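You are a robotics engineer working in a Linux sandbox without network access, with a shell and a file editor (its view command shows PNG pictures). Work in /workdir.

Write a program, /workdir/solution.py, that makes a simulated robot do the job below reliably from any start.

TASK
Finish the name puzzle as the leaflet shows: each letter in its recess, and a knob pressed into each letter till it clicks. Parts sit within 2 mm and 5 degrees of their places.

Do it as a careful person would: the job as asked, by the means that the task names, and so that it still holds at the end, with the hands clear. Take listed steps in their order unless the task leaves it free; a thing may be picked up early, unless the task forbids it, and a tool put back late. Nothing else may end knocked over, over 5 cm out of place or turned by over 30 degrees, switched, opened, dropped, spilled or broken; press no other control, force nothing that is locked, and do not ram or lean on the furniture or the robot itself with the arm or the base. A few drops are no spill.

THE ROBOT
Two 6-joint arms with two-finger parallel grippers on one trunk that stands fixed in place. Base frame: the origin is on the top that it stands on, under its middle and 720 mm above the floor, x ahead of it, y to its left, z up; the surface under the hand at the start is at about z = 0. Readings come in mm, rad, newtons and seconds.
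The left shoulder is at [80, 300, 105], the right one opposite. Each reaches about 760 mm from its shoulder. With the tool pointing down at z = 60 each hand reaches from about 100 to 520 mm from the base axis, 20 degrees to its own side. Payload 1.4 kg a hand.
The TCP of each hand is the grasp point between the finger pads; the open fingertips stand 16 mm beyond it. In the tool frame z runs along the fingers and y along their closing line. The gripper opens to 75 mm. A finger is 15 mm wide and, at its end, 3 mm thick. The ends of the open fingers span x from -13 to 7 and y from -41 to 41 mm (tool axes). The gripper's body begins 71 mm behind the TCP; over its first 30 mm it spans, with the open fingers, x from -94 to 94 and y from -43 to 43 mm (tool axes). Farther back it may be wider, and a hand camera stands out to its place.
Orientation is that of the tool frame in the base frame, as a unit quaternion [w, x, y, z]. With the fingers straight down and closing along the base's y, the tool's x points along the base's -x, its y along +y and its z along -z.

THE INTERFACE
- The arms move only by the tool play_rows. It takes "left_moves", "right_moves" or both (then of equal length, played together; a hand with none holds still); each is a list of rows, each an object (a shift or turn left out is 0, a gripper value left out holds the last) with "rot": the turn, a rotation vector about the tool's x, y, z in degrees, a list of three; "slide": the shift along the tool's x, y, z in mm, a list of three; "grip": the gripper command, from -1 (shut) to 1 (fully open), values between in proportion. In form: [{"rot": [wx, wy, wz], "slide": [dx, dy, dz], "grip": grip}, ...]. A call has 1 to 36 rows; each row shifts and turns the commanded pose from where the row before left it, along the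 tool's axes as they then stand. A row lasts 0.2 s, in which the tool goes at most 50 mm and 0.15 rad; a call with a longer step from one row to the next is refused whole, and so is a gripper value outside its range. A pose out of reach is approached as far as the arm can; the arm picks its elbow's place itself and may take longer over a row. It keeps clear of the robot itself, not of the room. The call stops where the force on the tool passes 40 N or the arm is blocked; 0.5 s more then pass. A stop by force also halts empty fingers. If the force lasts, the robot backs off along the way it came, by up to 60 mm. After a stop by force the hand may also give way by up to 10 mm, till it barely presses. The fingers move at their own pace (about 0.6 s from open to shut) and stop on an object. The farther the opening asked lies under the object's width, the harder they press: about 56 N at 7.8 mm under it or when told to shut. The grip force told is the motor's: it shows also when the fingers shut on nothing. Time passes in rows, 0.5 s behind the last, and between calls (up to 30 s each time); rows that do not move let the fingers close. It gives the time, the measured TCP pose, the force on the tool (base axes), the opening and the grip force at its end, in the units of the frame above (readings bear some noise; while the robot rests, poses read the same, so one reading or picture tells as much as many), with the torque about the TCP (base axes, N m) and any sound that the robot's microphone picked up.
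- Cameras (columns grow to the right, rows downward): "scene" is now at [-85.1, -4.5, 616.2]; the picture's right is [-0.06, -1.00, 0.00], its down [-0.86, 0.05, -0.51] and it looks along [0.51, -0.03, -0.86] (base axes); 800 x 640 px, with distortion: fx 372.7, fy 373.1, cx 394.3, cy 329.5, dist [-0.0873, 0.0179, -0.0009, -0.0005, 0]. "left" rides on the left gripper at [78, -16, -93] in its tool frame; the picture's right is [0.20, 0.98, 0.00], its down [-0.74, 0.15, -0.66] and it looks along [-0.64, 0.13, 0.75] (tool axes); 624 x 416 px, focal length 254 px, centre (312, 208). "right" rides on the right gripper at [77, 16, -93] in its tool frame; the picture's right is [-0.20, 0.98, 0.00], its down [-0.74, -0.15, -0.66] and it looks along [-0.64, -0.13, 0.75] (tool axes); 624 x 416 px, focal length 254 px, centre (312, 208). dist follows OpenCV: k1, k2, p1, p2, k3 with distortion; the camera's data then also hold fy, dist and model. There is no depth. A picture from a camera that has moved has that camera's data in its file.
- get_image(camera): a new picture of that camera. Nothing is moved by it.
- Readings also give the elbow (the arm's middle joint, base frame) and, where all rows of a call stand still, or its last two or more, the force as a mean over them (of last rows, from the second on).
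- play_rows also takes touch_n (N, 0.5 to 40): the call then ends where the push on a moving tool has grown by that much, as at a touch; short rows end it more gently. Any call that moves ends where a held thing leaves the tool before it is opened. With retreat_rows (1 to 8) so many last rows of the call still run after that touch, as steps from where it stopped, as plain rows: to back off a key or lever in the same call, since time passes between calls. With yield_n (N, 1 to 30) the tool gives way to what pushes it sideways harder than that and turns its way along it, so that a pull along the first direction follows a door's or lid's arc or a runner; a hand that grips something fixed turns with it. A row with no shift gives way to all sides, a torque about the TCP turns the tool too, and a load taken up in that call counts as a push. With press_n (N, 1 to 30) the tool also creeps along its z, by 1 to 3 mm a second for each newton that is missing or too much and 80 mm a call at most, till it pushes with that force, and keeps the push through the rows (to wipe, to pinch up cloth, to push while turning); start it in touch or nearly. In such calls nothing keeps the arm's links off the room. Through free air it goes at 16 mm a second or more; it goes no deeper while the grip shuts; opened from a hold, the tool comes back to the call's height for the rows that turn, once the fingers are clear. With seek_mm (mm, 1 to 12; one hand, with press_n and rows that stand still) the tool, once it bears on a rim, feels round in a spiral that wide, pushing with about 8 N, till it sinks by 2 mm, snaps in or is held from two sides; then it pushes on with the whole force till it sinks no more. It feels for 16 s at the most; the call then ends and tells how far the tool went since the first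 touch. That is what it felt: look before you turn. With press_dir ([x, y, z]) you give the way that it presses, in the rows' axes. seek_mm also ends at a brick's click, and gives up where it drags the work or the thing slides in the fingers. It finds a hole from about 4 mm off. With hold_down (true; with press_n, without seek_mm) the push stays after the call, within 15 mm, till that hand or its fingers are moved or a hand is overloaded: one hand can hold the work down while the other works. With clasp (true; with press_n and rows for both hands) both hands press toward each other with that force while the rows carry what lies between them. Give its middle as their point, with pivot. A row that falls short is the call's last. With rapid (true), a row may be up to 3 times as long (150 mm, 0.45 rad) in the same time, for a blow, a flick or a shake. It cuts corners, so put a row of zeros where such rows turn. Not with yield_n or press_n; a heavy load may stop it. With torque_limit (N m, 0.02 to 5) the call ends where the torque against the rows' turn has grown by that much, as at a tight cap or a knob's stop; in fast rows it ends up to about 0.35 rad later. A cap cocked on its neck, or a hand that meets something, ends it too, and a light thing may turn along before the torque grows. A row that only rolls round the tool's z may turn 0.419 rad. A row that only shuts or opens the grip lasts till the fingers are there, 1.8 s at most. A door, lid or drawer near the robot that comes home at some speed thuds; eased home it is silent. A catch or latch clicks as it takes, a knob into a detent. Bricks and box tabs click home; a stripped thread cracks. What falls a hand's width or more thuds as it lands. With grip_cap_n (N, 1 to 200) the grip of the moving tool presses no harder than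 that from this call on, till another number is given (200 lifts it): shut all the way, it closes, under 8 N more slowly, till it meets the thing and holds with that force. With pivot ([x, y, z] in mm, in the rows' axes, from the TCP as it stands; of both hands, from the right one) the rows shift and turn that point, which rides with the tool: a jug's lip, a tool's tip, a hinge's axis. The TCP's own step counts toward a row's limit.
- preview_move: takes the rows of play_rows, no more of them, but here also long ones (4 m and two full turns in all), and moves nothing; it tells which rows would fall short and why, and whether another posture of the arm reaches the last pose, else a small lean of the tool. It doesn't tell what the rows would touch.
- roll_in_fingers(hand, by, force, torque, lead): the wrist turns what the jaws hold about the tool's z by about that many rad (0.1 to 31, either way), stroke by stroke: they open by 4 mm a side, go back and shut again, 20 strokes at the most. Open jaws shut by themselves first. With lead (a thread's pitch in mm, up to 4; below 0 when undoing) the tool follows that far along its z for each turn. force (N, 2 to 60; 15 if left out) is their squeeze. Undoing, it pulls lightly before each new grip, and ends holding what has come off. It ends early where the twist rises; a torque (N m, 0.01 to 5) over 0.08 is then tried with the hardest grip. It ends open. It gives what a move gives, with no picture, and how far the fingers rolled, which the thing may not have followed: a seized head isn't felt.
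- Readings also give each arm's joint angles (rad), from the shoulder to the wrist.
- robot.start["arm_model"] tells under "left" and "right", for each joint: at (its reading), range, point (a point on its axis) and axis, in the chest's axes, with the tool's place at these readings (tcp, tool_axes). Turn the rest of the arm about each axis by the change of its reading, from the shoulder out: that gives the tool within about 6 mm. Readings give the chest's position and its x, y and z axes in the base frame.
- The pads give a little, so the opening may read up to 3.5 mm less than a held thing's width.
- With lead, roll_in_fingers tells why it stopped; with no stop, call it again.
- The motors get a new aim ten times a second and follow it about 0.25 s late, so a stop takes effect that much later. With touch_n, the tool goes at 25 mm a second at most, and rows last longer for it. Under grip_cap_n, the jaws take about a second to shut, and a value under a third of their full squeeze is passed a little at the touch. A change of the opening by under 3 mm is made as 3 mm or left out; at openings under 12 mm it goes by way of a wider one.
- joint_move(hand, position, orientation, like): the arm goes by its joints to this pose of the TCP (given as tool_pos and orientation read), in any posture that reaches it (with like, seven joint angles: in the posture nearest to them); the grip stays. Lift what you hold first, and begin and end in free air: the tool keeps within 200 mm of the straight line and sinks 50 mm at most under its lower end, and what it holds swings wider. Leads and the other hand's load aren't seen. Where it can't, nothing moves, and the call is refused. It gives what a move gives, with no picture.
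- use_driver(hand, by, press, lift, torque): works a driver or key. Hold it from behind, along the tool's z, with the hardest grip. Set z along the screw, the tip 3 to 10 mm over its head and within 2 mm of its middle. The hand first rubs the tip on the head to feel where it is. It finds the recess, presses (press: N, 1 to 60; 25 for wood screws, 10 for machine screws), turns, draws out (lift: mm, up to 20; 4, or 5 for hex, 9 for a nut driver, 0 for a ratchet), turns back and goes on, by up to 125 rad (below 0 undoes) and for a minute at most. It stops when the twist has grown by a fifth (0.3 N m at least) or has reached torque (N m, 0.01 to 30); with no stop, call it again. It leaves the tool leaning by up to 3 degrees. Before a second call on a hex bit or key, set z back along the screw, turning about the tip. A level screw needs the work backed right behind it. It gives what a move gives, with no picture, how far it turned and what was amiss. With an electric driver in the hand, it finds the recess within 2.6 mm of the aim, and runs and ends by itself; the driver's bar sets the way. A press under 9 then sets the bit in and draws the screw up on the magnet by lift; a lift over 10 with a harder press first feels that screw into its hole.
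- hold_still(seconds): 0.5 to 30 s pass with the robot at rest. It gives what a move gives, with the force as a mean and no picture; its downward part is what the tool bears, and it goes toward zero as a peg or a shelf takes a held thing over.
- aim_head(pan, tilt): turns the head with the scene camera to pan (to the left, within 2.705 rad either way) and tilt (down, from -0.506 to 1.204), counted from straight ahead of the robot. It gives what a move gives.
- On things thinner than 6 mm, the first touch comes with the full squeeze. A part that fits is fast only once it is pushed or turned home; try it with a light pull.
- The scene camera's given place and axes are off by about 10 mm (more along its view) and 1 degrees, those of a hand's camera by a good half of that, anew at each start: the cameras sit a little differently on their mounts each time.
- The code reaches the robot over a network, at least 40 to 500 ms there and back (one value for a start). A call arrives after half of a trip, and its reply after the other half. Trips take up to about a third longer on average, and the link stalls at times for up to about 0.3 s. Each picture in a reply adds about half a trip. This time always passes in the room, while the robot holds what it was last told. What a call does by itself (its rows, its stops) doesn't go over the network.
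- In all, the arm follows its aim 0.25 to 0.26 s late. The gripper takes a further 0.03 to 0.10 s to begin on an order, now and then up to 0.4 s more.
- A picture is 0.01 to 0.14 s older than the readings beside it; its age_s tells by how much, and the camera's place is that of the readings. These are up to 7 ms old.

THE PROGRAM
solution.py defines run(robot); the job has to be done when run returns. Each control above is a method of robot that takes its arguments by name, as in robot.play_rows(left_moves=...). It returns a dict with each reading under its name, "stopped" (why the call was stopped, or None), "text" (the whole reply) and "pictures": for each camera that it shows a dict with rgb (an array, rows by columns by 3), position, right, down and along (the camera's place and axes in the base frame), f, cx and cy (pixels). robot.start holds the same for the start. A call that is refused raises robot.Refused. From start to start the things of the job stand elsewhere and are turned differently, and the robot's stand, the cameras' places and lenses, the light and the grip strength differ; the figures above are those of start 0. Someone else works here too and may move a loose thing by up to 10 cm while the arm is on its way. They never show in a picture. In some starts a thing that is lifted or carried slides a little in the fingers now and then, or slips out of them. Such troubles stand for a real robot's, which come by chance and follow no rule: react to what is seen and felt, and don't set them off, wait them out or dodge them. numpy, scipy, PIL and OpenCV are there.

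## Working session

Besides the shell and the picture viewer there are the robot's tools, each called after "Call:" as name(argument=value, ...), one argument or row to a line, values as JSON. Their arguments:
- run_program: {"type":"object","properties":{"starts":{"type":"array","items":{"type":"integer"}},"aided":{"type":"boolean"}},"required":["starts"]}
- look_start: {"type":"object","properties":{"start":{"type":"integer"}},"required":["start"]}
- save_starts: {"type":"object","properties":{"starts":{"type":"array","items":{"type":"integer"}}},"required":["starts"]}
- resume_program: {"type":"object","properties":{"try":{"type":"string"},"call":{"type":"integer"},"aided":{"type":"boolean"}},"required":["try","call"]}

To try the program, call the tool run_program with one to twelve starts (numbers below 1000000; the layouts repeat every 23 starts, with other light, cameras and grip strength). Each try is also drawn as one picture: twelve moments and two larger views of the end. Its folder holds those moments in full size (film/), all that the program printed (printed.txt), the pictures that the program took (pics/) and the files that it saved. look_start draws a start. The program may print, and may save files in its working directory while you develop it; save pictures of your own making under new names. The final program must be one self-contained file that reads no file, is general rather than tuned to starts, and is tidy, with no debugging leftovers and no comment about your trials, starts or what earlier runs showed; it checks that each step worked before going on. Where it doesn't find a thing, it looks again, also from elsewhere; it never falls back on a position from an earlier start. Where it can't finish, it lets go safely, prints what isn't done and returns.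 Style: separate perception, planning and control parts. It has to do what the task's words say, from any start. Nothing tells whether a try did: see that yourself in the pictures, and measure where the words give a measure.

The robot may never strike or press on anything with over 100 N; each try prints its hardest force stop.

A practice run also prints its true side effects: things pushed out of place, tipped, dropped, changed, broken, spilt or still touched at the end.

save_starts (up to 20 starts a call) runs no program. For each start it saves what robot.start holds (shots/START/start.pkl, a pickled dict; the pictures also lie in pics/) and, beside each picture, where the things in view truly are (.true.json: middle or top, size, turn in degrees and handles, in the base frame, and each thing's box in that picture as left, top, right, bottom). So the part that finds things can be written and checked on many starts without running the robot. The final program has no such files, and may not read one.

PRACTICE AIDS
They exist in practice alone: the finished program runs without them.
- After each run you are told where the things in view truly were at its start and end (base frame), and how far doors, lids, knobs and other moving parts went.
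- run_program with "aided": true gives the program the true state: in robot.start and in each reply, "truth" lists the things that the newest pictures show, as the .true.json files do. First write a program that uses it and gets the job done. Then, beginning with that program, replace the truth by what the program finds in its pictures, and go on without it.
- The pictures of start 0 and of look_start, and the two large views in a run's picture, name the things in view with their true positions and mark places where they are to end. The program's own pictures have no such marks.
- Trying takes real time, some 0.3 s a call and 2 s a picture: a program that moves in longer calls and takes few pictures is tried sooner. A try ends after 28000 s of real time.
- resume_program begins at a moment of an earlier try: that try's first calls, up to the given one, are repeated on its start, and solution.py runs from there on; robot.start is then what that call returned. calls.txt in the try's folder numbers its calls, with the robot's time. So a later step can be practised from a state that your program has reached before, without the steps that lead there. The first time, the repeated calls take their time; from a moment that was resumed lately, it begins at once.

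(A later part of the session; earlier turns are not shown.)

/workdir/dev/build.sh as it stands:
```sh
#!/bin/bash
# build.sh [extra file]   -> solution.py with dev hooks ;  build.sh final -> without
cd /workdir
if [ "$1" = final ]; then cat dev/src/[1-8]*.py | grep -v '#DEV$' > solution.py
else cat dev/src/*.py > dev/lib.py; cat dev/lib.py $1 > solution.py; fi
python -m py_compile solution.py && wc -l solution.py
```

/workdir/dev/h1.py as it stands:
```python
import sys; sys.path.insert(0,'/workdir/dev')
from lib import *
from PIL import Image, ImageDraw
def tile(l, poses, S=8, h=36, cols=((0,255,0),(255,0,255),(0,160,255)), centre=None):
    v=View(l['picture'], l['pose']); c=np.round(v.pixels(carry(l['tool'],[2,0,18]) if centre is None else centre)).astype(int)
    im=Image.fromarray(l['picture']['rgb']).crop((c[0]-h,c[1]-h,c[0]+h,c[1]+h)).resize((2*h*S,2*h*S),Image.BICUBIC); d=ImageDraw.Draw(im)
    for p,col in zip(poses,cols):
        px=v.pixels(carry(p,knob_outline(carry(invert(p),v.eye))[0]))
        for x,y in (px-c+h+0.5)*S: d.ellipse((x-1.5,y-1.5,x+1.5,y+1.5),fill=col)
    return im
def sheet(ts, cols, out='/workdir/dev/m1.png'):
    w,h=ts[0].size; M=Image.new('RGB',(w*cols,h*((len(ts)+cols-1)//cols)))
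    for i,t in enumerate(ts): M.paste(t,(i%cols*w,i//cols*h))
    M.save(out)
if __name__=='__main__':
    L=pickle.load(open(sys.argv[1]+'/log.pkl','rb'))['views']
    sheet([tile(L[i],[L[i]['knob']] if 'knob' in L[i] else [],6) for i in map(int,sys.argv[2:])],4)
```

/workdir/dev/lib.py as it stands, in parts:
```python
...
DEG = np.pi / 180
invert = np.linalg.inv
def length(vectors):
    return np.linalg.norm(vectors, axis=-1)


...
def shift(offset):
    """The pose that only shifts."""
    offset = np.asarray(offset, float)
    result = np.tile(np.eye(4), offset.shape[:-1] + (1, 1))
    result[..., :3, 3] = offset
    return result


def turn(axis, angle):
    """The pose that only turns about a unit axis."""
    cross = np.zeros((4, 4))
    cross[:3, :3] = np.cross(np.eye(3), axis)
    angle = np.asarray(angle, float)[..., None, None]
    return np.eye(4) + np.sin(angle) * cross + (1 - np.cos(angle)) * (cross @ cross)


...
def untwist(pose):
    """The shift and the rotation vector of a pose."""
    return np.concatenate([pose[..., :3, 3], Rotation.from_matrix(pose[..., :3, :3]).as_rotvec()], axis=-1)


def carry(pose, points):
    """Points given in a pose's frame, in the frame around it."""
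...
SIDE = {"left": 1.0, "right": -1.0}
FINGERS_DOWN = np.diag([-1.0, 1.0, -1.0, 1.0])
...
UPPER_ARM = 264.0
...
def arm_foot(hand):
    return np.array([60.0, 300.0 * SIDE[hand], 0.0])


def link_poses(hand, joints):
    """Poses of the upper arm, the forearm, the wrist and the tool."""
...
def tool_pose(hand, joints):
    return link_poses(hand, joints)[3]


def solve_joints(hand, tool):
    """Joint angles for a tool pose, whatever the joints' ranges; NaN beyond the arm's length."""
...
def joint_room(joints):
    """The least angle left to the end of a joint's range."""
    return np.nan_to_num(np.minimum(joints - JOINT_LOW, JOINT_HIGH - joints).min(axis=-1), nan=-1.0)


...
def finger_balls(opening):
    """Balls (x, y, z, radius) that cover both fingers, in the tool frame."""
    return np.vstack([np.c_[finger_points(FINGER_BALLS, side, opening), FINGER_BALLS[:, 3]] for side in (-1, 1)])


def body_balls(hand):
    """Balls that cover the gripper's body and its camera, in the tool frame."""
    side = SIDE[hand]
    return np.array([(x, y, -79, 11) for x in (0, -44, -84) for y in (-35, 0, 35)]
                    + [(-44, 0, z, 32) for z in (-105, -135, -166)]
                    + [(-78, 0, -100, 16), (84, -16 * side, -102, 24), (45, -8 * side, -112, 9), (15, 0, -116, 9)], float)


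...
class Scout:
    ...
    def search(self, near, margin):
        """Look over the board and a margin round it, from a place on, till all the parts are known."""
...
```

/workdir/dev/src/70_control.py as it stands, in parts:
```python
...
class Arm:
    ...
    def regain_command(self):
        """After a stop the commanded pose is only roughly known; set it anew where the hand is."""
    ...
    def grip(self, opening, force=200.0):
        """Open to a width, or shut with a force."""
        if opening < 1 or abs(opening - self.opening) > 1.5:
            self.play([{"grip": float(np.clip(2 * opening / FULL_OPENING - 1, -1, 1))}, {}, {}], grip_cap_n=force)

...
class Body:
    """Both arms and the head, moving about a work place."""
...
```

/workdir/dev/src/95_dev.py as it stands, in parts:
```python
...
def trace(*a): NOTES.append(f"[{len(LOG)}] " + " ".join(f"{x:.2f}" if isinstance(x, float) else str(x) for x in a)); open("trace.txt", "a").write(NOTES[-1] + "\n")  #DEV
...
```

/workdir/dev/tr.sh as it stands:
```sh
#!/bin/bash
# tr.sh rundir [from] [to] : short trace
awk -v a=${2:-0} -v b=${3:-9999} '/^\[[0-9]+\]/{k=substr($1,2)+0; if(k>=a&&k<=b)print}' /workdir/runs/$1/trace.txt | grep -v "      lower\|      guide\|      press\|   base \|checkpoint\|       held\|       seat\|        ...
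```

Call:
run_program(
  starts=[29,24,34,26,32,30,38,42],
)

```text
start 29: the program ran to its end; ended at 2470 s after 1887 calls; force stops 0; side effects: none; picture: runs/024_start29/film.png
truly, at the start (base frame, mm): puzzle letter middle [164.0, -117.0, 14.0], turned -128.0 degrees; puzzle letter middle [176.0, -245.0, 14.0], turned 103.0 degrees; puzzle letter middle [149.0, 590.0, 11.0], turned 179.0 degrees; puzzle letter middle [372.0, -219.0, 14.0], turned 31.0 degrees; puzzle letter middle [347.0, 467.0, 14.0], turned 18.0 degrees; puzzle knob middle [335.0, 525.0, 22.0], turned -90.0 degrees; puzzle knob middle [255.0, 616.0, 6.0], turned 90.0 degrees; puzzle knob middle [295.0, -167.0, 12.0], turned -77.0 degrees; puzzle knob middle [241.0, -103.0, 12.0], turned -4.0 degrees; yellow t-shirt middle [140.0, 740.0, 32.0], its own corners (two of the hem, then the upper outer ends) [[144.0, 661.0, 1.0], [141.0, 733.0, 1.0], [244.0, 779.0, 1.0], [65.0, 679.0, 1.0]], the middle of its top edge [165.0, 834.0, 2.0], 21% lying open; round gift tag middle [715.0, -232.0, 154.0], turned 90.0 degrees; badge shell middle [725.0, -380.0, 143.0], turned 90.0 degrees; gift tag rack middle [715.0, -160.0, 147.0], turned 90.0 degrees; round gift tag middle [715.0, -160.0, 154.0], turned 90.0 degrees; badge shell middle [725.0, -455.0, 143.0], turned 90.0 degrees
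truly, at the end (base frame, mm): puzzle letter middle [295.0, 278.0, 21.0], turned -90.0 degrees; puzzle letter middle [295.0, 212.0, 21.0], turned -90.0 degrees; puzzle letter middle [295.0, 146.0, 21.0], turned -90.0 degrees; puzzle letter middle [295.0, 82.0, 21.0], turned -89.0 degrees; puzzle letter middle [295.0, 19.0, 21.0], turned -89.0 degrees; puzzle knob middle [295.0, 278.0, 34.0], turned -91.0 degrees; puzzle knob middle [310.0, 212.0, 34.0], turned -79.0 degrees; puzzle knob middle [295.0, 93.0, 34.0], turned 146.0 degrees; puzzle knob middle [295.0, 146.0, 34.0], turned 56.0 degrees; yellow t-shirt middle [140.0, 740.0, 32.0], its own corners (two of the hem, then the upper outer ends) [[144.0, 661.0, 1.0], [141.0, 733.0, 1.0], [244.0, 779.0, 1.0], [65.0, 679.0, 1.0]], the middle of its top edge [165.0, 834.0, 2.0], 21% lying open
Setback at the A: the A is not seen lying in its recess.
Setback at the L: the L does not go in.
Setback at the E: the knob does not swing into line.
Setback at the L: the left arm was stopped: out of reach.
Setback at the L: the left arm was stopped: out of reach.
Setback at the L: the left arm was stopped: out of reach.
Setback at the L: the left arm was stopped: out of reach.
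Setback at the L: the left arm was stopped: out of reach.
Setback at the L: the left arm was stopped: out of reach.
Setback at the L: the left arm was stopped: out of reach.
Setback at the L: the left arm was stopped: out of reach.
Setback at the L: the left arm was stopped: out of reach.
Setback at the L: the left arm was stopped: out of reach.
Not done: no knob has clicked into the L.

start 24: the program ran to its end; ended at 3618 s after 3226 calls; force stops 0; side effects: none; picture: runs/024_start24/film.png
truly, at the start (base frame, mm): puzzle letter middle [335.0, -305.0, 14.0], turned -12.0 degrees; puzzle letter middle [289.0, -478.0, 12.0], turned -33.0 degrees; puzzle letter middle [177.0, 257.0, 14.0], turned -145.0 degrees; puzzle letter middle [198.0, -395.0, 14.0], turned 47.0 degrees; puzzle letter middle [376.0, 191.0, 14.0], turned -93.0 degrees; puzzle knob middle [391.0, 340.0, 12.0], turned -44.0 degrees; puzzle knob middle [239.0, 159.0, 12.0], turned 124.0 degrees; puzzle knob middle [303.0, 264.0, 12.0], turned 87.0 degrees; puzzle knob middle [371.0, -122.0, 12.0], turned -63.0 degrees; puzzle knob middle [188.0, -280.0, 12.0], turned 170.0 degrees; name puzzle base middle [295.0, -50.0, 12.0], turned -90.0 degrees; project board middle [275.0, -50.0, 8.0], turned -90.0 degrees; leaflet middle [528.0, -99.0, 273.0], turned -94.0 degrees; yellow t-shirt middle [140.0, 540.0, 32.0], its own corners (two of the hem, then the upper outer ends) [[144.0, 461.0, 1.0], [141.0, 533.0, 1.0], [244.0, 579.0, 1.0], [65.0, 479.0, 1.0]], the middle of its top edge [165.0, 634.0, 2.0], 21% lying open; filled resin mould middle [700.0, 230.0, 146.0], turned 90.0 degrees; dish of teal paint middle [710.0, 340.0, 148.0], turned 90.0 degrees
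truly, at the end (base frame, mm): puzzle letter middle [296.0, 79.0, 21.0], turned -90.0 degrees; puzzle letter middle [295.0, 11.0, 21.0], turned -90.0 degrees; puzzle letter middle [295.0, -55.0, 21.0], turned 90.0 degrees; puzzle letter middle [295.0, -119.0, 21.0], turned -90.0 degrees; puzzle letter middle [295.0, -180.0, 21.0], turned -90.0 degrees; puzzle knob middle [312.0, -371.0, 12.0], turned -119.0 degrees; puzzle knob middle [296.0, 79.0, 34.0], turned 77.0 degrees; puzzle knob middle [295.0, -108.0, 34.0], turned -111.0 degrees; puzzle knob middle [295.0, -55.0, 34.0], turned -56.0 degrees; puzzle knob middle [310.0, 11.0, 34.0], turned -112.0 degrees; yellow t-shirt middle [140.0, 540.0, 32.0], its own corners (two of the hem, then the upper outer ends) [[144.0, 461.0, 1.0], [141.0, 533.0, 1.0], [244.0, 579.0, 1.0], [65.0, 479.0, 1.0]], the middle of its top edge [165.0, 634.0, 2.0], 21% lying open
Setback at the A: the right arm was stopped: stopped in row 5 (right hand): the held thing left the tool; the commanded pose is now the measured one.
Setback at the L: the L does not go in.
Setback at the L: the L does not go in.
Setback at the L: the knob does not swing into line.
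Setback at the L: the knob has swung in the fingers.
Setback at the L: a knob is no longer where it was.
Setback at the L: the knob does not swing into line.
Setback at the L: the knob does not swing into line.
Setback at the L: the right arm was stopped: stopped in row 2 (right hand): the held thing left the tool; the commanded pose is now the measured one.
Setback at the L: a knob is no longer where it was.
Setback at the L: the knob does not swing into line.
Setback at the L: the right arm was stopped: stopped in row 16 (right hand): the held thing left the tool; the commanded pose is now the measured one.
Not done: no knob has clicked into the L.

start 34: the program ran to its end; ended at 1937 s after 1587 calls; force stops 0; side effects: none; picture: runs/024_start34/film.png
truly, at the start (base frame, mm): puzzle letter middle [329.0, -357.0, 14.0], turned -120.0 degrees; puzzle letter middle [190.0, -249.0, 14.0], turned 74.0 degrees; puzzle letter middle [211.0, 195.0, 14.0], turned -35.0 degrees; puzzle letter middle [151.0, -333.0, 13.0], turned 2.0 degrees; puzzle letter middle [366.0, 216.0, 14.0], turned 127.0 degrees; puzzle knob middle [340.0, 275.0, 12.0], turned 72.0 degrees; puzzle knob middle [245.0, 290.0, 12.0], turned -65.0 degrees; puzzle knob middle [142.0, 189.0, 8.0], turned 152.0 degrees; puzzle knob middle [187.0, -397.0, 12.0], turned -117.0 degrees; puzzle knob middle [178.0, -465.0, 12.0], turned -95.0 degrees; yellow t-shirt middle [140.0, 540.0, 32.0], its own corners (two of the hem, then the upper outer ends) [[144.0, 461.0, 1.0], [141.0, 533.0, 1.0], [244.0, 579.0, 1.0], [65.0, 479.0, 1.0]], the middle of its top edge [165.0, 634.0, 2.0], 21% lying open; name puzzle base middle [295.0, -50.0, 12.0], turned -90.0 degrees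; project board middle [275.0, -50.0, 8.0], turned -90.0 degrees; leaflet middle [523.0, 1.0, 273.0], turned -89.0 degrees; dish of teal paint middle [710.0, 340.0, 148.0], turned 90.0 degrees; foam dauber middle [700.0, 430.0, 190.0], turned 90.0 degrees
truly, at the end (base frame, mm): puzzle letter middle [296.0, 78.0, 21.0], turned 90.0 degrees; puzzle letter middle [296.0, 12.0, 21.0], turned -90.0 degrees; puzzle letter middle [295.0, -55.0, 21.0], turned -90.0 degrees; puzzle letter middle [295.0, -118.0, 21.0], turned -90.0 degrees; puzzle letter middle [295.0, -180.0, 21.0], turned -90.0 degrees; puzzle knob middle [295.0, -107.0, 34.0], turned -70.0 degrees; puzzle knob middle [296.0, 78.0, 34.0], turned 100.0 degrees; puzzle knob middle [287.0, -168.0, 34.0], turned -88.0 degrees; puzzle knob middle [311.0, 12.0, 34.0], turned -78.0 degrees; puzzle knob middle [295.0, -55.0, 34.0], turned 134.0 degrees; yellow t-shirt middle [140.0, 540.0, 32.0], its own corners (two of the hem, then the upper outer ends) [[144.0, 461.0, 1.0], [141.0, 533.0, 1.0], [244.0, 579.0, 1.0], [65.0, 479.0, 1.0]], the middle of its top edge [165.0, 634.0, 2.0], 21% lying open
Setback at the E: the right arm was stopped: out of reach.
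Setback while freeing the right hand: the right arm was stopped: out of reach.
Setback at the L: the L is not seen well in the fingers.
Setback at the L: the L is not seen lying in its recess.
The puzzle is finished.

start 26: the program ran to its end; ended at 2453 s after 2009 calls; force stops 0; side effects: none; picture: runs/024_start26/film.png
truly, at the start (base frame, mm): puzzle letter middle [338.0, -138.0, 14.0], turned -54.0 degrees; puzzle letter middle [191.0, -267.0, 14.0], turned 130.0 degrees; puzzle letter middle [160.0, 567.0, 14.0], turned 77.0 degrees; puzzle letter middle [186.0, -169.0, 14.0], turned -52.0 degrees; puzzle letter middle [344.0, 467.0, 14.0], turned -7.0 degrees; puzzle knob middle [353.0, 346.0, 12.0], turned -159.0 degrees; puzzle knob middle [209.0, 412.0, 12.0], turned 58.0 degrees; puzzle knob middle [337.0, -281.0, 6.0], turned -82.0 degrees; puzzle knob middle [389.0, -247.0, 12.0], turned 2.0 degrees; name puzzle base middle [295.0, 150.0, 12.0], turned -90.0 degrees; project board middle [275.0, 150.0, 8.0], turned -90.0 degrees; leaflet middle [539.0, 237.0, 273.0], turned -92.0 degrees; round gift tag middle [715.0, -232.0, 154.0], turned 90.0 degrees; badge shell middle [725.0, -380.0, 143.0], turned 90.0 degrees; gift tag rack middle [715.0, -160.0, 147.0], turned 90.0 degrees; round gift tag middle [715.0, -160.0, 154.0], turned 90.0 degrees
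truly, at the end (base frame, mm): puzzle letter middle [296.0, 278.0, 21.0], turned -90.0 degrees; puzzle letter middle [296.0, 211.0, 21.0], turned -90.0 degrees; puzzle letter middle [295.0, 146.0, 21.0], turned -90.0 degrees; puzzle letter middle [295.0, 82.0, 21.0], turned -90.0 degrees; puzzle letter middle [296.0, 19.0, 21.0], turned -90.0 degrees; puzzle knob middle [296.0, 278.0, 34.0], turned -89.0 degrees; puzzle knob middle [295.0, 93.0, 34.0], turned 91.0 degrees; puzzle knob middle [311.0, 211.0, 34.0], turned 101.0 degrees; puzzle knob middle [288.0, 31.0, 34.0], turned -136.0 degrees; puzzle knob middle [295.0, 146.0, 34.0], turned 79.0 degrees; yellow t-shirt middle [140.0, 740.0, 32.0], its own corners (two of the hem, then the upper outer ends) [[144.0, 661.0, 1.0], [141.0, 733.0, 1.0], [244.0, 779.0, 1.0], [65.0, 679.0, 1.0]], the middle of its top edge [165.0, 834.0, 2.0], 21% lying open
Setback at the E: something lies in the way of the E.
Setback at the A: the knob is not seen well in the fingers.
Setback at the Z: the knob does not swing into line.
The puzzle is finished.

start 32: the program ran to its end; ended at 2333 s after 1468 calls; force stops 0; side effects: none; picture: runs/024_start32/film.png
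truly, at the start (base frame, mm): puzzle letter middle [271.0, -79.0, 14.0], turned 149.0 degrees; puzzle letter middle [145.0, -1.0, 12.0], turned -23.0 degrees; puzzle letter middle [197.0, 443.0, 14.0], turned 51.0 degrees; puzzle letter middle [371.0, -230.0, 14.0], turned 142.0 degrees; puzzle letter middle [335.0, 400.0, 14.0], turned 170.0 degrees; puzzle knob middle [384.0, 335.0, 12.0], turned 4.0 degrees; puzzle knob middle [206.0, 356.0, 12.0], turned 159.0 degrees; puzzle knob middle [155.0, 358.0, 11.0], turned 178.0 degrees; puzzle knob middle [305.0, -287.0, 6.0], turned -66.0 degrees; puzzle knob middle [215.0, -84.0, 12.0], turned 99.0 degrees; yellow t-shirt middle [140.0, 740.0, 32.0], its own corners (two of the hem, then the upper outer ends) [[144.0, 661.0, 1.0], [141.0, 733.0, 1.0], [244.0, 779.0, 1.0], [65.0, 679.0, 1.0]], the middle of its top edge [165.0, 834.0, 2.0], 21% lying open; round gift tag middle [715.0, -232.0, 154.0], turned 90.0 degrees; badge shell middle [725.0, -380.0, 143.0], turned 90.0 degrees; gift tag rack middle [715.0, -160.0, 147.0], turned 90.0 degrees; project board middle [275.0, 150.0, 8.0], turned -90.0 degrees; round gift tag middle [715.0, -160.0, 154.0], turned 90.0 degrees
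truly, at the end (base frame, mm): puzzle letter middle [295.0, 279.0, 21.0], turned -90.0 degrees; puzzle letter middle [296.0, 211.0, 21.0], turned -90.0 degrees; puzzle letter middle [296.0, 145.0, 21.0], turned -90.0 degrees; puzzle letter middle [295.0, 82.0, 21.0], turned -90.0 degrees; puzzle letter middle [295.0, 20.0, 21.0], turned -90.0 degrees; puzzle knob middle [295.0, 279.0, 34.0], turned -134.0 degrees; puzzle knob middle [311.0, 211.0, 34.0], turned 79.0 degrees; puzzle knob middle [287.0, 32.0, 34.0], turned -36.0 degrees; puzzle knob middle [295.0, 93.0, 34.0], turned 101.0 degrees; puzzle knob middle [296.0, 145.0, 34.0], turned 101.0 degrees; yellow t-shirt middle [140.0, 740.0, 32.0], its own corners (two of the hem, then the upper outer ends) [[144.0, 661.0, 1.0], [141.0, 733.0, 1.0], [244.0, 779.0, 1.0], [65.0, 679.0, 1.0]], the middle of its top edge [165.0, 834.0, 2.0], 21% lying open
Setback at the L: a knob is no longer where it was.
Setback at the L: the knob is not seen well in the fingers.
The puzzle is finished.

start 30: the program ran to its end; ended at 1839 s after 1253 calls; force stops 0; side effects: none; picture: runs/024_start30/film.png
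truly, at the start (base frame, mm): puzzle letter middle [369.0, -349.0, 14.0], turned -92.0 degrees; puzzle letter middle [179.0, 221.0, 14.0], turned 131.0 degrees; puzzle letter middle [290.0, -282.0, 14.0], turned 145.0 degrees; puzzle letter middle [365.0, 370.0, 14.0], turned 90.0 degrees; puzzle knob middle [359.0, 296.0, 12.0], turned 29.0 degrees; puzzle knob middle [222.0, 111.0, 12.0], turned -55.0 degrees; puzzle knob middle [213.0, 421.0, 6.0], turned 163.0 degrees; puzzle knob middle [374.0, -169.0, 12.0], turned 81.0 degrees; puzzle knob middle [223.0, -400.0, 12.0], turned -33.0 degrees; name puzzle base middle [295.0, -50.0, 12.0], turned -90.0 degrees; project board middle [275.0, -50.0, 8.0], turned -90.0 degrees; yellow t-shirt middle [140.0, 540.0, 32.0], its own corners (two of the hem, then the upper outer ends) [[144.0, 461.0, 1.0], [141.0, 533.0, 1.0], [244.0, 579.0, 1.0], [65.0, 479.0, 1.0]], the middle of its top edge [165.0, 634.0, 2.0], 21% lying open; leaflet middle [515.0, 9.0, 273.0], turned -94.0 degrees; dish of teal paint middle [710.0, 340.0, 148.0], turned 90.0 degrees; round gift tag middle [715.0, -288.0, 154.0], turned 90.0 degrees; gift tag rack middle [715.0, -360.0, 147.0], turned 90.0 degrees
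truly, at the end (base frame, mm): puzzle letter middle [295.0, 78.0, 21.0], turned 90.0 degrees; puzzle letter middle [148.0, -368.0, 12.0], turned -10.0 degrees; puzzle letter middle [294.0, -55.0, 21.0], turned -90.0 degrees; puzzle letter middle [294.0, -119.0, 21.0], turned -90.0 degrees; puzzle letter middle [294.0, -181.0, 21.0], turned -90.0 degrees; puzzle knob middle [361.0, 293.0, 12.0], turned -46.0 degrees; puzzle knob middle [294.0, -108.0, 34.0], turned -127.0 degrees; puzzle knob middle [294.0, -55.0, 34.0], turned 110.0 degrees; puzzle knob middle [295.0, 78.0, 34.0], turned -179.0 degrees; puzzle knob middle [286.0, -169.0, 34.0], turned -136.0 degrees; yellow t-shirt middle [154.0, 521.0, 24.0], its own corners (two of the hem, then the upper outer ends) [[143.0, 459.0, 1.0], [148.0, 529.0, 2.0], [246.0, 584.0, 1.0], [64.0, 478.0, 1.0]], the middle of its top edge [163.0, 633.0, 2.0], 25% lying open
Setback at the A: the right arm was stopped: out of reach.
Setback at the A: the right arm was stopped: out of reach.
Setback at the A: the right arm was stopped: out of reach.
Setback at the A: the right arm was stopped: out of reach.
Setback at the A: the right arm was stopped: out of reach.
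Setback at the A: the right arm was stopped: out of reach.
Setback at the A: the right arm was stopped: out of reach.
Setback at the A: the right arm was stopped: out of reach.
Setback at the A: the right arm was stopped: out of reach.
Setback at the A: the right arm was stopped: out of reach.
Setback at the L: the L is not seen well in the fingers.
Setback at the L: the L is not seen lying in its recess.
Setback at the L: the knob gives way in the fingers.
Not done: the A is not in its recess; no knob has clicked into the A.

start 38: the program ran to its end; ended at 2201 s after 1778 calls; force stops 0; side effects: none; picture: runs/024_start38/film.png
truly, at the start (base frame, mm): puzzle letter middle [217.0, -478.0, 12.0], turned -48.0 degrees; puzzle letter middle [180.0, -242.0, 14.0], turned 54.0 degrees; puzzle letter middle [296.0, 388.0, 11.0], turned 177.0 degrees; puzzle letter middle [343.0, -362.0, 14.0], turned 74.0 degrees; puzzle letter middle [335.0, 200.0, 14.0], turned 170.0 degrees; puzzle knob middle [337.0, 268.0, 12.0], turned -86.0 degrees; puzzle knob middle [113.0, 101.0, 6.0], turned 23.0 degrees; puzzle knob middle [204.0, 119.0, 12.0], turned 151.0 degrees; puzzle knob middle [374.0, -190.0, 12.0], turned -77.0 degrees; name puzzle base middle [295.0, -50.0, 12.0], turned -90.0 degrees; project board middle [275.0, -50.0, 8.0], turned -90.0 degrees; leaflet middle [512.0, -105.0, 273.0], turned -93.0 degrees; yellow t-shirt middle [140.0, 540.0, 32.0], its own corners (two of the hem, then the upper outer ends) [[144.0, 461.0, 1.0], [141.0, 533.0, 1.0], [244.0, 579.0, 1.0], [65.0, 479.0, 1.0]], the middle of its top edge [165.0, 634.0, 2.0], 21% lying open; filled resin mould middle [700.0, 230.0, 146.0], turned 90.0 degrees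; dish of teal paint middle [710.0, 340.0, 148.0], turned 90.0 degrees; foam dauber middle [700.0, 430.0, 190.0], turned 90.0 degrees
truly, at the end (base frame, mm): puzzle letter middle [295.0, 78.0, 21.0], turned -90.0 degrees; puzzle letter middle [295.0, 11.0, 21.0], turned -90.0 degrees; puzzle letter middle [296.0, -56.0, 21.0], turned 90.0 degrees; puzzle letter middle [296.0, -120.0, 21.0], turned -90.0 degrees; puzzle letter middle [295.0, -181.0, 21.0], turned -90.0 degrees; puzzle knob middle [296.0, -109.0, 34.0], turned 80.0 degrees; puzzle knob middle [310.0, 11.0, 34.0], turned 101.0 degrees; puzzle knob middle [295.0, 78.0, 34.0], turned 109.0 degrees; puzzle knob middle [287.0, -169.0, 34.0], turned -66.0 degrees; puzzle knob middle [296.0, -56.0, 34.0], turned 80.0 degrees; yellow t-shirt middle [140.0, 540.0, 32.0], its own corners (two of the hem, then the upper outer ends) [[144.0, 461.0, 1.0], [141.0, 533.0, 1.0], [244.0, 579.0, 1.0], [65.0, 479.0, 1.0]], the middle of its top edge [165.0, 634.0, 2.0], 21% lying open
Setback at the H: the knob is not seen under the hand.
Setback at the H: a knob is no longer where it was.
Setback at the A: the knob does not swing into line.
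The puzzle is finished.

start 42: the program ran to its end; ended at 1890 s after 1427 calls; force stops 0; side effects: none; picture: runs/024_start42/film.png
truly, at the start (base frame, mm): puzzle letter middle [255.0, -477.0, 12.0], turned 15.0 degrees; puzzle letter middle [173.0, -281.0, 14.0], turned -166.0 degrees; puzzle letter middle [133.0, 117.0, 11.0], turned -102.0 degrees; puzzle letter middle [364.0, 256.0, 14.0], turned 176.0 degrees; puzzle knob middle [371.0, 16.0, 12.0], turned -51.0 degrees; puzzle knob middle [173.0, 243.0, 12.0], turned -176.0 degrees; puzzle knob middle [224.0, 413.0, 6.0], turned 79.0 degrees; puzzle knob middle [307.0, -378.0, 12.0], turned 138.0 degrees; puzzle knob middle [379.0, -106.0, 12.0], turned -30.0 degrees; name puzzle base middle [295.0, -50.0, 12.0], turned -90.0 degrees; project board middle [275.0, -50.0, 8.0], turned -90.0 degrees; leaflet middle [539.0, -104.0, 273.0], turned -87.0 degrees; yellow t-shirt middle [140.0, 540.0, 32.0], its own corners (two of the hem, then the upper outer ends) [[144.0, 461.0, 1.0], [141.0, 533.0, 1.0], [244.0, 579.0, 1.0], [65.0, 479.0, 1.0]], the middle of its top edge [165.0, 634.0, 2.0], 21% lying open; filled resin mould middle [700.0, 230.0, 146.0], turned 90.0 degrees; dish of teal paint middle [710.0, 340.0, 148.0], turned 90.0 degrees; foam dauber middle [700.0, 430.0, 190.0], turned 90.0 degrees
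truly, at the end (base frame, mm): puzzle letter middle [295.0, 79.0, 21.0], turned -90.0 degrees; puzzle letter middle [296.0, 11.0, 21.0], turned -90.0 degrees; puzzle letter middle [295.0, -55.0, 21.0], turned -90.0 degrees; puzzle letter middle [296.0, -119.0, 21.0], turned -90.0 degrees; puzzle letter middle [295.0, -181.0, 21.0], turned -90.0 degrees; puzzle knob middle [295.0, 79.0, 34.0], turned -123.0 degrees; puzzle knob middle [296.0, -108.0, 34.0], turned 56.0 degrees; puzzle knob middle [287.0, -169.0, 34.0], turned -94.0 degrees; puzzle knob middle [295.0, -55.0, 34.0], turned -89.0 degrees; puzzle knob middle [311.0, 11.0, 34.0], turned 54.0 degrees; yellow t-shirt middle [140.0, 540.0, 31.0], its own corners (two of the hem, then the upper outer ends) [[144.0, 461.0, 1.0], [141.0, 533.0, 1.0], [244.0, 579.0, 1.0], [65.0, 479.0, 1.0]], the middle of its top edge [165.0, 634.0, 2.0], 21% lying open
Setback at the E: the knob is not seen well in the fingers.
Setback at the E: a knob is no longer where it was.
The puzzle is finished.
```

```bash
cd /workdir/dev; grep -h "STOPPED" -A14 /workdir/runs/024_start30/trace.txt | head -60 | cut -c1-300; grep -c . /workdir/runs/024_start30/calls.txt; grep -h "clutter" /workdir/runs/024_*/trace.txt
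```

```text
[25] STOPPED time_s: 408.5
left_tool_pos: [93.9, 579.7, 271.3]
left_orientation: [0.247, -0.639, 0.697, 0.214]
left_contact_force: [0.7, 0.7, -1.0]
left_wrist_torque: [0.01, -0.05, 0.04]
left_gripper_width: 53.0
left_grasp_force: 0.0
left_joint angles: [-1.456, -0.267, 0.0, 1.546, 1.196, 1.569, 0.028]
left_elbow: [54.1, 251.1, 360.0]
right_tool_pos: [139.3, -402.4, 52.9]
right_orientation: [-0.05, 0.845, 0.494, 0.2]
right_contact_force: [0.4, -0.8, 2.0]
right_wrist_torque: [0.09, 0.06, -0.02]
right_gripper_width: 64.7
right_grasp_force: 0.0
--
[27] STOPPED time_s: 420.8
left_tool_pos: [93.7, 579.6, 272.3]
left_orientation: [0.248, -0.639, 0.696, 0.215]
left_contact_force: [-0.5, 0.3, -0.1]
left_wrist_torque: [-0.01, -0.04, -0.01]
left_gripper_width: 53.0
left_grasp_force: 0.1
left_joint angles: [-1.456, -0.267, 0.0, 1.545, 1.196, 1.569, 0.028]
left_elbow: [54.1, 251.1, 360.0]
right_tool_pos: [139.6, -401.3, 53.4]
right_orientation: [-0.087, 0.837, 0.494, 0.219]
right_contact_force: [-0.9, 0.5, 1.7]
right_wrist_torque: [0.06, 0.0, 0.0]
right_gripper_width: 64.7
right_grasp_force: 0.0
--
[30] STOPPED time_s: 444.1
left_tool_pos: [93.2, 579.5, 273.0]
left_orientation: [0.249, -0.638, 0.696, 0.215]
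left_contact_force: [0.2, 0.2, -0.5]
left_wrist_torque: [0.01, -0.05, -0.01]
left_gripper_width: 53.0
left_grasp_force: 0.0
left_joint angles: [-1.457, -0.269, 0.0, 1.543, 1.197, 1.571, 0.028]
left_elbow: [54.0, 250.0, 360.3]
right_tool_pos: [139.3, -402.3, 54.5]
right_orientation: [-0.05, 0.848, 0.492, 0.193]
right_contact_force: [-0.5, 0.1, 1.1]
right_wrist_torque: [0.07, 0.05, -0.01]
right_gripper_width: 64.7
right_grasp_force: 0.1
--
[32] STOPPED time_s: 456.5
left_tool_pos: [93.4, 579.6, 273.5]
left_orientation: [0.249, -0.638, 0.696, 0.217]
left_contact_force: [-0.3, 0.9, -0.9]
left_wrist_torque: [0.02, -0.03, 0.04]
left_gripper_width: 53.0
left_grasp_force: 0.1
left_joint angles: [-1.457, -0.269, 0.0, 1.541, 1.197, 1.571, 0.026]
left_elbow: [54.0, 250.0, 360.3]
right_tool_pos: [140.6, -400.3, 50.9]
right_orientation: [-0.06, 0.851, 0.495, 0.166]
right_contact_force: [0.4, 0.0, 0.5]
1253
[4] clutter []
[4] clutter [(array([ 72.01, 691.82]), array([247.51, 913.19]))]
[4] clutter [(array([ 42.81, 676.44]), array([245.41, 910.49]))]
[4] clutter []
[4] clutter [(array([ 76.56, 710.04]), array([248.68, 914.14]))]
[3] clutter []
[4] clutter []
[4] clutter []
```

```bash
cd /workdir/dev; grep -h "STOPPED" -A24 /workdir/runs/024_start30/trace.txt | head -25 | tail -12 | cut -c1-400; head -c 1500 /workdir/runs/024_start30/calls.txt; echo; grep -n "reach" /workdir/runs/024_start*/calls.txt | head; ./tr.sh 024_start30 20 33
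```

```text
right_gripper_width: 64.7
right_grasp_force: 0.0
right_joint angles: [-1.504, -0.162, 0.0, 2.409, 1.175, 1.258, 0.536]
right_elbow: [59.1, -276.9, 366.1]
right hand out of reach, approached as far as the arm can: row 1 (row 1: the arm would meet the robot's body; short by 4.0 mm and 0.017 rad)
right joints allow a turn about the tool's z of: [0.0, -0.698]
chest position: [0.1, -0.1, 104.8]
chest axes: [[1.0, 0.0
[25] SETBACK the right arm was stopped: out of reach
[25] checkpoint 173
[25] ===== do_letter A 410.90
[26]    letter A [ 148.06 -367.71    3.43] -9.94 [7.11 1.52] 1.00 90
1 0.9 s joint_move
2 5.8 s play_rows
3 6.7 s joint_move
4 11.6 s play_rows
5 13.0 s aim_head
6 13.2 s get_image
7 14.9 s aim_head
8 15.1 s get_image
9 23.1 s play_rows
10 23.4 s get_image
11 27.2 s play_rows
12 27.5 s get_image
13 31.3 s play_rows
14 31.5 s get_image
15 38.2 s play_rows
16 38.4 s get_image
17 41.3 s play_rows
18 41.5 s get_image
19 44.6 s play_rows
20 44.8 s get_image
21 53.0 s play_rows
22 56.3 s play_rows
23 56.5 s get_image
24 65.3 s play_rows
25 74.2 s play_rows
26 76.1 s play_rows
27 76.3 s get_image
28 80.0 s play_rows
29 80.2 s get_image
30 83.6 s play_rows
31 83.9 s get_image
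32 86.5 s play_rows
33 86.8 s get_image
34 94.9 s play_rows
35 96.8 s play_rows
36 97.0 s get_image
37 99.4 s play_rows
38 99.7 s get_image
39 102.9 s play_rows
40 103.1 s get_image
41 115.6 s play_rows
42 121.3 s play_rows
43 121.5 s get_image
44 121.9 s get_image
45 130.4 s play_rows
46 132.4 s play_rows
47 132.6 s get_image
48 143.3 s play_rows
49 147.2 s play_rows
50 147.4 s get_image
51 158.2 s play_rows
52 164.3 s play_rows
53 164.5 s get_image
54 174.1 s play_rows
55 174.3 s get_image
56 178.7 s play_rows
57 178.9 s get_image
58 189.6 s play_rows
59 191.7 s play_rows
60 199.9 s play_rows
61 200.1 s get_image
62 204.6 s play_rows
63 204.8 s get_image
64 215.6 s play_rows
65 216.5 s play_rows
66 216.8 s get_image
67 226.6 s play_rows
68 231.3 s play_rows
69 231.5 s get_image
70 242.3 s play_rows
71 244.8 s play_rows
72 245.0 s get_image
73 255.4 s play_rows
74 257.3 s play_r
[21] aim [-1.16 2.11 33.87] depth 0.00
[21] left 0.12
[22] aim [ 0.23 -0.09 2.6 ] depth -0.18
[22] in -3.53 1
[23] recess H 0.98 119 [ 0. 0.06 -0.92 -0.28 -0.03 0.1 ] -0.77 misfit 1.12
[23] ===== do_letter A 383.80
[24] letter A [ 147.95 -368.59 4.84] -10.47 [9.57 2.42] 0.89 85
[24] knob 0.84 [ 219.48 -402.83 11.65] [ 0.87 -0.47 -0.12] 1
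[24] move right True 2.17 49.80 7.50 18.00
[25] hover [ 0.18 0.63 -0.18 0.33 -0.23 0. ] 0.93 67
[25] STOPPED time_s: 408.5
[25] SETBACK the right arm was stopped: out of reach
[25] ===== do_letter A 410.90
[26] letter A [ 148.06 -367.71 3.43] -9.94 [7.11 1.52] 1.00 90
[26] knob 0.83 [ 219.81 -402.14 11.65] [ 0.87 -0.47 -0.12] 1
[26] move right True 2.41 49.80 7.50 24.00
[27] hover [-0.1 -0.19 1.13 0.58 -0.69 -0.11] 0.97 70
[27] STOPPED time_s: 420.8
[27] SETBACK the right arm was stopped: out of reach
[27] ===== do_letter A 423.10
[29] letter A [ 147.67 -368.23 4.15] -10.31 [8.83 2.39] 0.96 71
[29] knob 0.88 [ 219.24 -402.76 11.65] [ 0.87 -0.47 -0.12] 1
[29] move right True 2.18 49.80 7.50 18.00
[30] hover [ 0.26 0.38 0.82 0.18 -0.45 -0.12] 0.90 65
[30] STOPPED time_s: 444.1
[30] SETBACK the right arm was stopped: out of reach
[30] ===== do_letter A 446.60
[31] letter A [ 147.51 -368.22 3.64] -10.06 [5.61 0.74] 0.94 75
[31] knob 0.82 [ 219.35 -402.7 11.65] [ 0.87 -0.47 -0.12] 1
[31] move right True 2.18 49.80 7.50 18.00
[32] hover [-0.21 0.45 0.3 0.51 -1.2 0.02] 0.90 65
[32] STOPPED time_s: 456.5
[32] SETBACK the right arm was stopped: out of reach
[32] ===== do_letter A 458.70
[33] letter A [ 147.6 -369. 3.02] -10.18 [7.24 1.99] 0.69 72
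[33] move right True 2.68 49.80 7.50 12.00
```

```bash
cd /workdir/dev; for s in 29 34; do echo == $s; grep -h "STOPPED" -A24 /workdir/runs/024_start$s/trace.txt | grep -v "^\[" | grep -v "force\|torque\|width" | head -32 | cut -c1-400; done
```

```text
== 29
left_tool_pos: [131.3, 406.3, 57.7]
left_orientation: [-0.116, -0.623, 0.772, -0.05]
left_joint angles: [-1.077, -0.105, 0.0, 2.272, 1.229, 1.569, 0.281]
left_elbow: [56.1, 292.9, 368.0]
left hand out of reach, approached as far as the arm can: row 5 (row 5: the arm would meet the robot's body; short by 6.0 mm and 0.052 rad)
right_tool_pos: [87.7, -584.0, 275.2]
right_orientation: [0.248, 0.633, 0.694, -0.236]
right_joint angles: [-1.459, -0.278, 0.0, 1.553, 1.168, 1.599, 0.01]
right_elbow: [54.2, -248.0, 359.0]
left joints allow a turn about the tool's z of: [1.745, 0.0]
chest position: [0.2, 0.0, 105.0]
chest axes: [[1.0, 0.
left_tool_pos: [128.4, 405.1, 71.1]
left_orientation: [-0.127, -0.634, 0.761, -0.049]
left_joint angles: [-1.089, -0.117, 0.0, 2.234, 1.297, 1.576, 0.302]
left_elbow: [55.1, 291.0, 367.0]
left hand out of reach, approached as far as the arm can: row 2 (row 2: the arm would meet the robot's body; short by 9.0 mm and 0.052 rad)
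right_tool_pos: [87.7, -584.0, 275.2]
right_orientation: [0.248, 0.633, 0.694, -0.236]
right_joint angles: [-1.459, -0.278, 0.0, 1.553, 1.168, 1.599, 0.01]
right_elbow: [54.2, -248.0, 359.0]
left joints allow a turn about the tool's z of: [2.443, -1.745]
chest position: [0.2, 0.0, 105.0]
chest axes: [[1.0
left_tool_pos: [127.9, 405.3, 71.1]
left_orientation: [-0.127, -0.637, 0.759, -0.051]
left_joint angles: [-1.096, -0.117, 0.0, 2.234, 1.297, 1.574, 0.3]
left_elbow: [55.0, 291.1, 367.1]
left hand out of reach, approached as far as the arm can: row 1 (row 1: the arm would meet the robot's body; short by 6.0 mm and 0.035 rad)
right_tool_pos: [87.7, -584.0, 275.2]
right_orientation: [0.248, 0.633, 0.694, -0.236]
right_joint angles: [-1.459, -0.278, 0.0, 1.553, 1.168, 1.599, 0.01]
== 34
left_tool_pos: [95.0, 603.1, 277.8]
left_orientation: [0.262, -0.592, 0.718, 0.255]
left_joint angles: [-1.438, -0.253, 0.0, 1.553, 1.094, 1.587, -0.065]
left_elbow: [54.0, 254.1, 360.8]
right_tool_pos: [148.1, -337.3, 55.7]
right_orientation: [-0.218, 0.693, 0.664, -0.178]
right_joint angles: [-0.485, -0.04, 0.0, 2.309, 1.412, 1.763, 1.182]
right_elbow: [67.9, -304.2, 369.0]
right hand out of reach, approached as far as the arm can: row 3 (row 3: the arm would meet the robot's body; short by 3.0 mm and 0.017 rad)
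right joints allow a turn about the tool's z of: [0.0, -2.793]
chest position: [0.0, -0.1, 105.1]
chest axes: [[1.0,
left_tool_pos: [95.0, 603.1, 277.8]
left_orientation: [0.262, -0.592, 0.718, 0.255]
left_joint angles: [-1.438, -0.253, 0.0, 1.553, 1.094, 1.587, -0.065]
left_elbow: [54.0, 254.1, 360.8]
right_tool_pos: [148.1, -337.3, 55.8]
right_orientation: [-0.218, 0.693, 0.664, -0.178]
right_joint angles: [-0.485, -0.04, 0.0, 2.309, 1.412, 1.763, 1.182]
right_elbow: [67.9, -304.2, 369.0]
right hand out of reach, approached as far as the arm can: row 1 (row 1: the arm would meet the robot's body; short by 10.0 mm and 0.017 rad)
right joints allow a turn about the tool's z of: [0.0, -2.793]
chest position: [0.0, -0.1, 105.1]
chest axes: [[
```

```bash
cd /workdir/dev; cat > n16.py <<'E'
from ov import *
import re,glob
for f in sorted(glob.glob('/workdir/runs/02[34]*/trace.txt')):
    t=open(f).read()
    for blk in t.split('STOPPED')[1:]:
        m=re.search(r'(left|right) hand out of reach[^\n]*',blk[:1000])
        if not m: continue
        h=m.group(1); a=eval(re.search(h+r'_joint angles: (\[.*?\])',blk).group(1)); op=float(re.search(h+r'_gripper_width: ([\d.]+)',blk).group(1)); s=SIDE[h]
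        q=np.array([-s*a[0],a[1],a[3],a[4],s*(a[5]-np.pi/2),s*a[6]])
        up,fo,wr,to=link_poses(h,q); B=np.vstack([body_balls(h),finger_balls(op)]); P=carry(to,B[:,:3])
        r=length((P-arm_foot(h))[:,:2]); d=np.hypot(np.maximum(r-52,0),np.maximum(P[:,2]-160,0))-B[:,3]; k=d.argmin()
        L=carry(invert(up),P); dl=np.hypot(length(L[:,:2]),np.maximum(L[:,2]-UPPER_ARM,0))-B[:,3]-42; j=dl.argmin()
        print(f[14:25],h,q,'foot',d[k].round(),B[k],P[k,2].round(),'limb',dl[j].round(),B[j],L[j].round(),m.group(0)[-60:])
E
python n16.py; ls; ls /workdir/runs/024_start30
```

```text
024_start29 left [ 1.08 -0.1   2.27  1.23 -0.    0.28] foot 21.0 [  84.  -16. -102.   24.] 176.0 limb 18.0 [  84.  -16. -102.   24.] [ 66. -51.  64.]  would meet the robot's body; short by 6.0 mm and 0.052 rad)
024_start29 left [ 1.09 -0.12  2.23  1.3   0.01  0.3 ] foot 28.0 [  84.  -16. -102.   24.] 189.0 limb 21.0 [  84.  -16. -102.   24.] [ 69. -53.  77.]  would meet the robot's body; short by 9.0 mm and 0.052 rad)
024_start29 left [ 1.1  -0.12  2.23  1.3   0.    0.3 ] foot 28.0 [  84.  -16. -102.   24.] 189.0 limb 21.0 [  84.  -16. -102.   24.] [ 69. -53.  77.]  would meet the robot's body; short by 6.0 mm and 0.035 rad)
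024_start29 left [ 1.1  -0.12  2.23  1.3   0.    0.3 ] foot 28.0 [  84.  -16. -102.   24.] 189.0 limb 20.0 [  84.  -16. -102.   24.] [ 69. -53.  77.]  would meet the robot's body; short by 7.0 mm and 0.035 rad)
024_start29 left [ 1.1  -0.05  2.23  1.3  -0.    0.27] foot 30.0 [  84.  -16. -102.   24.] 187.0 limb 19.0 [  84.  -16. -102.   24.] [ 69. -50.  79.]  would meet the robot's body; short by 4.0 mm and 0.052 rad)
024_start29 left [ 1.1  -0.05  2.23  1.3  -0.    0.27] foot 29.0 [  84.  -16. -102.   24.] 187.0 limb 19.0 [  84.  -16. -102.   24.] [ 68. -50.  79.]  would meet the robot's body; short by 3.0 mm and 0.052 rad)
024_start29 left [ 1.1  -0.05  2.23  1.3  -0.    0.27] foot 29.0 [  84.  -16. -102.   24.] 187.0 limb 19.0 [  84.  -16. -102.   24.] [ 68. -50.  79.] m would meet the robot's body; short by 8.0 mm and 0.07 rad)
024_start29 left [ 1.1  -0.05  2.23  1.3  -0.    0.27] foot 30.0 [  84.  -16. -102.   24.] 187.0 limb 19.0 [  84.  -16. -102.   24.] [ 69. -50.  79.]  would meet the robot's body; short by 8.0 mm and 0.035 rad)
024_start29 left [ 1.1  -0.05  2.23  1.3  -0.    0.27] foot 30.0 [  84.  -16. -102.   24.] 187.0 limb 19.0 [  84.  -16. -102.   24.] [ 69. -50.  79.] m would meet the robot's body; short by 7.0 mm and 0.07 rad)
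024_start29 left [ 1.1  -0.05  2.23  1.3  -0.    0.27] foot 30.0 [  84.  -16. -102.   24.] 187.0 limb 19.0 [  84.  -16. -102.   24.] [ 69. -50.  79.] m would meet the robot's body; short by 8.0 mm and 0.07 rad)
024_start30 right [-1.5  -0.16  2.41  1.18  0.31 -0.54] foot 36.0 [ -3.   -43.35 -44.    11.  ] 87.0 limb 23.0 [ -3.   -43.35 -44.    11.  ] [ 73.  22. -30.]  would meet the robot's body; short by 4.0 mm and 0.017 rad)
024_start30 right [-1.5  -0.08  2.37  1.21  0.31 -0.52] foot 39.0 [ -3.   -43.35 -44.    11.  ] 88.0 limb 28.0 [ -3.   -43.35 -44.    11.  ] [ 78.  21. -23.]  would meet the robot's body; short by 5.0 mm and 0.017 rad)
024_start30 right [-1.5  -0.18  2.41  1.18  0.3  -0.55] foot 36.0 [ -3.   -43.35 -44.    11.  ] 89.0 limb 22.0 [ -3.   -43.35 -44.    11.  ] [ 72.  22. -29.]  would meet the robot's body; short by 7.0 mm and 0.017 rad)
024_start30 right [-1.44 -0.19  2.42  1.17  0.26 -0.61] foot 35.0 [ -3.   -43.35 -44.    11.  ] 88.0 limb 21.0 [ -3.   -43.35 -44.    11.  ] [ 71.  20. -31.]  would meet the robot's body; short by 9.0 mm and 0.017 rad)
024_start30 right [-1.43 -0.28  2.44  1.16  0.24 -0.64] foot 32.0 [ -5.   -45.35 -60.    13.  ] 106.0 limb 16.0 [ -3.   -43.35 -44.    11.  ] [ 66.  19. -34.] rm would meet the robot's body; short by 6.0 mm and 0.0 rad)
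024_start30 right [-1.5  -0.2   2.41  1.18  0.31 -0.54] foot 35.0 [ -3.   -43.35 -44.    11.  ] 90.0 limb 21.0 [ -3.   -43.35 -44.    11.  ] [ 71.  22. -30.]  would meet the robot's body; short by 7.0 mm and 0.017 rad)
024_start30 right [-1.52 -0.04  2.37  1.21  0.32 -0.5 ] foot 41.0 [ -3.   -43.35 -44.    11.  ] 86.0 limb 31.0 [ -3.   -43.35 -44.    11.  ] [ 81.  21. -23.]  would meet the robot's body; short by 4.0 mm and 0.017 rad)
024_start30 right [-1.54 -0.06  2.37  1.22  0.34 -0.47] foot 39.0 [ -3.   -43.35 -44.    11.  ] 87.0 limb 28.0 [ -3.   -43.35 -44.    11.  ] [ 78.  22. -23.]  would meet the robot's body; short by 6.0 mm and 0.017 rad)
024_start30 right [-1.55  0.05  2.32  1.25  0.37 -0.39] foot 43.0 [  5.   -34.25  10.     1.9 ] 47.0 limb 38.0 [  0.   -39.85 -28.     7.5 ] [ 81.  32. -26.]  would meet the robot's body; short by 4.0 mm and 0.035 rad)
024_start30 right [-1.31 -0.08  2.3   1.3   0.22 -0.49] foot 31.0 [  5.6 -38.7  14.7   1.3] 55.0 limb 19.0 [  5.6 -38.7  14.7   1.3] [ 54.  30. -55.]  would meet the robot's body; short by 4.0 mm and 0.087 rad)
024_start34 right [-0.48 -0.04  2.31  1.41 -0.19 -1.18] foot 3.0 [  5.6 -38.7  14.7   1.3] 64.0 limb -8.0 [  5.6 -38.7  14.7   1.3] [ 35.  -4. -42.]  would meet the robot's body; short by 3.0 mm and 0.017 rad)
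024_start34 right [-0.48 -0.04  2.31  1.41 -0.19 -1.18] foot 3.0 [  5.6 -38.7  14.7   1.3] 64.0 limb -8.0 [  5.6 -38.7  14.7   1.3] [ 35.  -4. -42.] would meet the robot's body; short by 10.0 mm and 0.017 rad)
a1.py
a2.out
a2.py
b1.py
b2.py
basefits.pkl
basefits2.pkl
build.sh
c1.py
c10.py
c11.py
c12.py
c13.py
c14.py
c2.py
c3.py
c4.py
c5.py
c6.py
c7.py
c8.py
c9.py
colours.pkl
d1.py
dump.py
e1.py
e10.py
e11.py
e2.py
e3.py
e4.py
e5.py
e6.py
e7.py
e8.py
e9.py
ed.py
f1.py
g1.py
g2.py
g3.py
h1.py
h2.py
h3.py
k0.py
k1.py
k2.py
k3.py
k4.py
k5.py
k6.py
k7.py
k8.py
kin.py
lay.py
letterposes.pkl
lib.py
lst.py
m1.png
m2.png
m3.png
mont.py
n1.py
n10.py
n11.py
n12.py
n13.py
n14.py
n15.py
n16.py
n1b.py
n2.py
n3.py
n3b.py
n4.py
n5.py
n6.py
n7.py
n8.py
n9.py
o0.txt
o1.txt
ov.py
p1.py
p2.py
p3.py
q1.py
r1.py
r2.py
r3.py
s1.py
s2.py
s3.py
s4.py
shelves.pkl
sight.pkl
src
src_bak1
src_bak2
src_bak3
src_bak4
t1.py
tr.sh
ts0.pkl
ts1.pkl
vis0.py
xlib.py
calls.txt
ck103.pkl
ck1092.pkl
ck1240.pkl
ck163.pkl
ck173.pkl
ck182.pkl
ck193.pkl
ck202.pkl
ck211.pkl
ck220.pkl
ck229.pkl
ck240.pkl
ck247.pkl
ck249.pkl
ck329.pkl
ck396.pkl
ck437.pkl
ck608.pkl
ck611.pkl
ck72.pkl
ck721.pkl
ck878.pkl
ck999.pkl
film
film.png
log.pkl
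pics
printed.txt
solution.py
trace.txt
```

```bash
cd /workdir/dev; cat > e12.py <<'E'

def run(robot):
    body=Body(robot); out=[]; rng=np.random.default_rng(1)
    for arm in body.arms:
        arm.regain_command()
    for arm,op,n in ((body.arms[0],75,130),(body.arms[1],75,130),(body.arms[0],20,130),(body.arms[1],20,130)):
        arm.grip(op); h=arm.hand; k=0
        while k<n:
            az=rng.uniform(-1.5,1.5); z=rng.uniform(10,130)
            att=turn(Z,rng.uniform(-np.pi,np.pi))@FINGERS_DOWN@turn(Y,rng.uniform(-45,35)*DEG)@turn(X,rng.uniform(-25,25)*DEG)
            rs=np.arange(200,50,-5.0); d=np.array([np.cos(az),np.sin(az),0])
            tools=shift(arm_foot(h)+np.outer(rs,d)+z*Z)@att
            q=solve_joints(h,tools); ok=joint_room(q)>0.03; m=ok.argmin() if not ok.all() else len(ok)
            if m<10: continue
            path=np.vstack([np.linspace(arm.command,q[0],7)[:-1],q[:m]])
            poses=tool_pose(h,path)
            rows=[{"slide": s[:3].tolist(), "rot": (s[3:]/DEG).tolist()} for s in untwist(invert(poses[:-1])@poses[1:])]
            try: r=robot.preview_move(**{h+'_moves':rows}); txt=r['text']
            except robot.Refused as e: txt='REFUSED '+str(e)
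            out.append((h,op,path[1:],txt)); k+=1
            if len(out)<6: print(txt)
    pickle.dump(out,open('probe.pkl','wb'))
E
./build.sh dev/e12.py
```

```text
2534 solution.py
```

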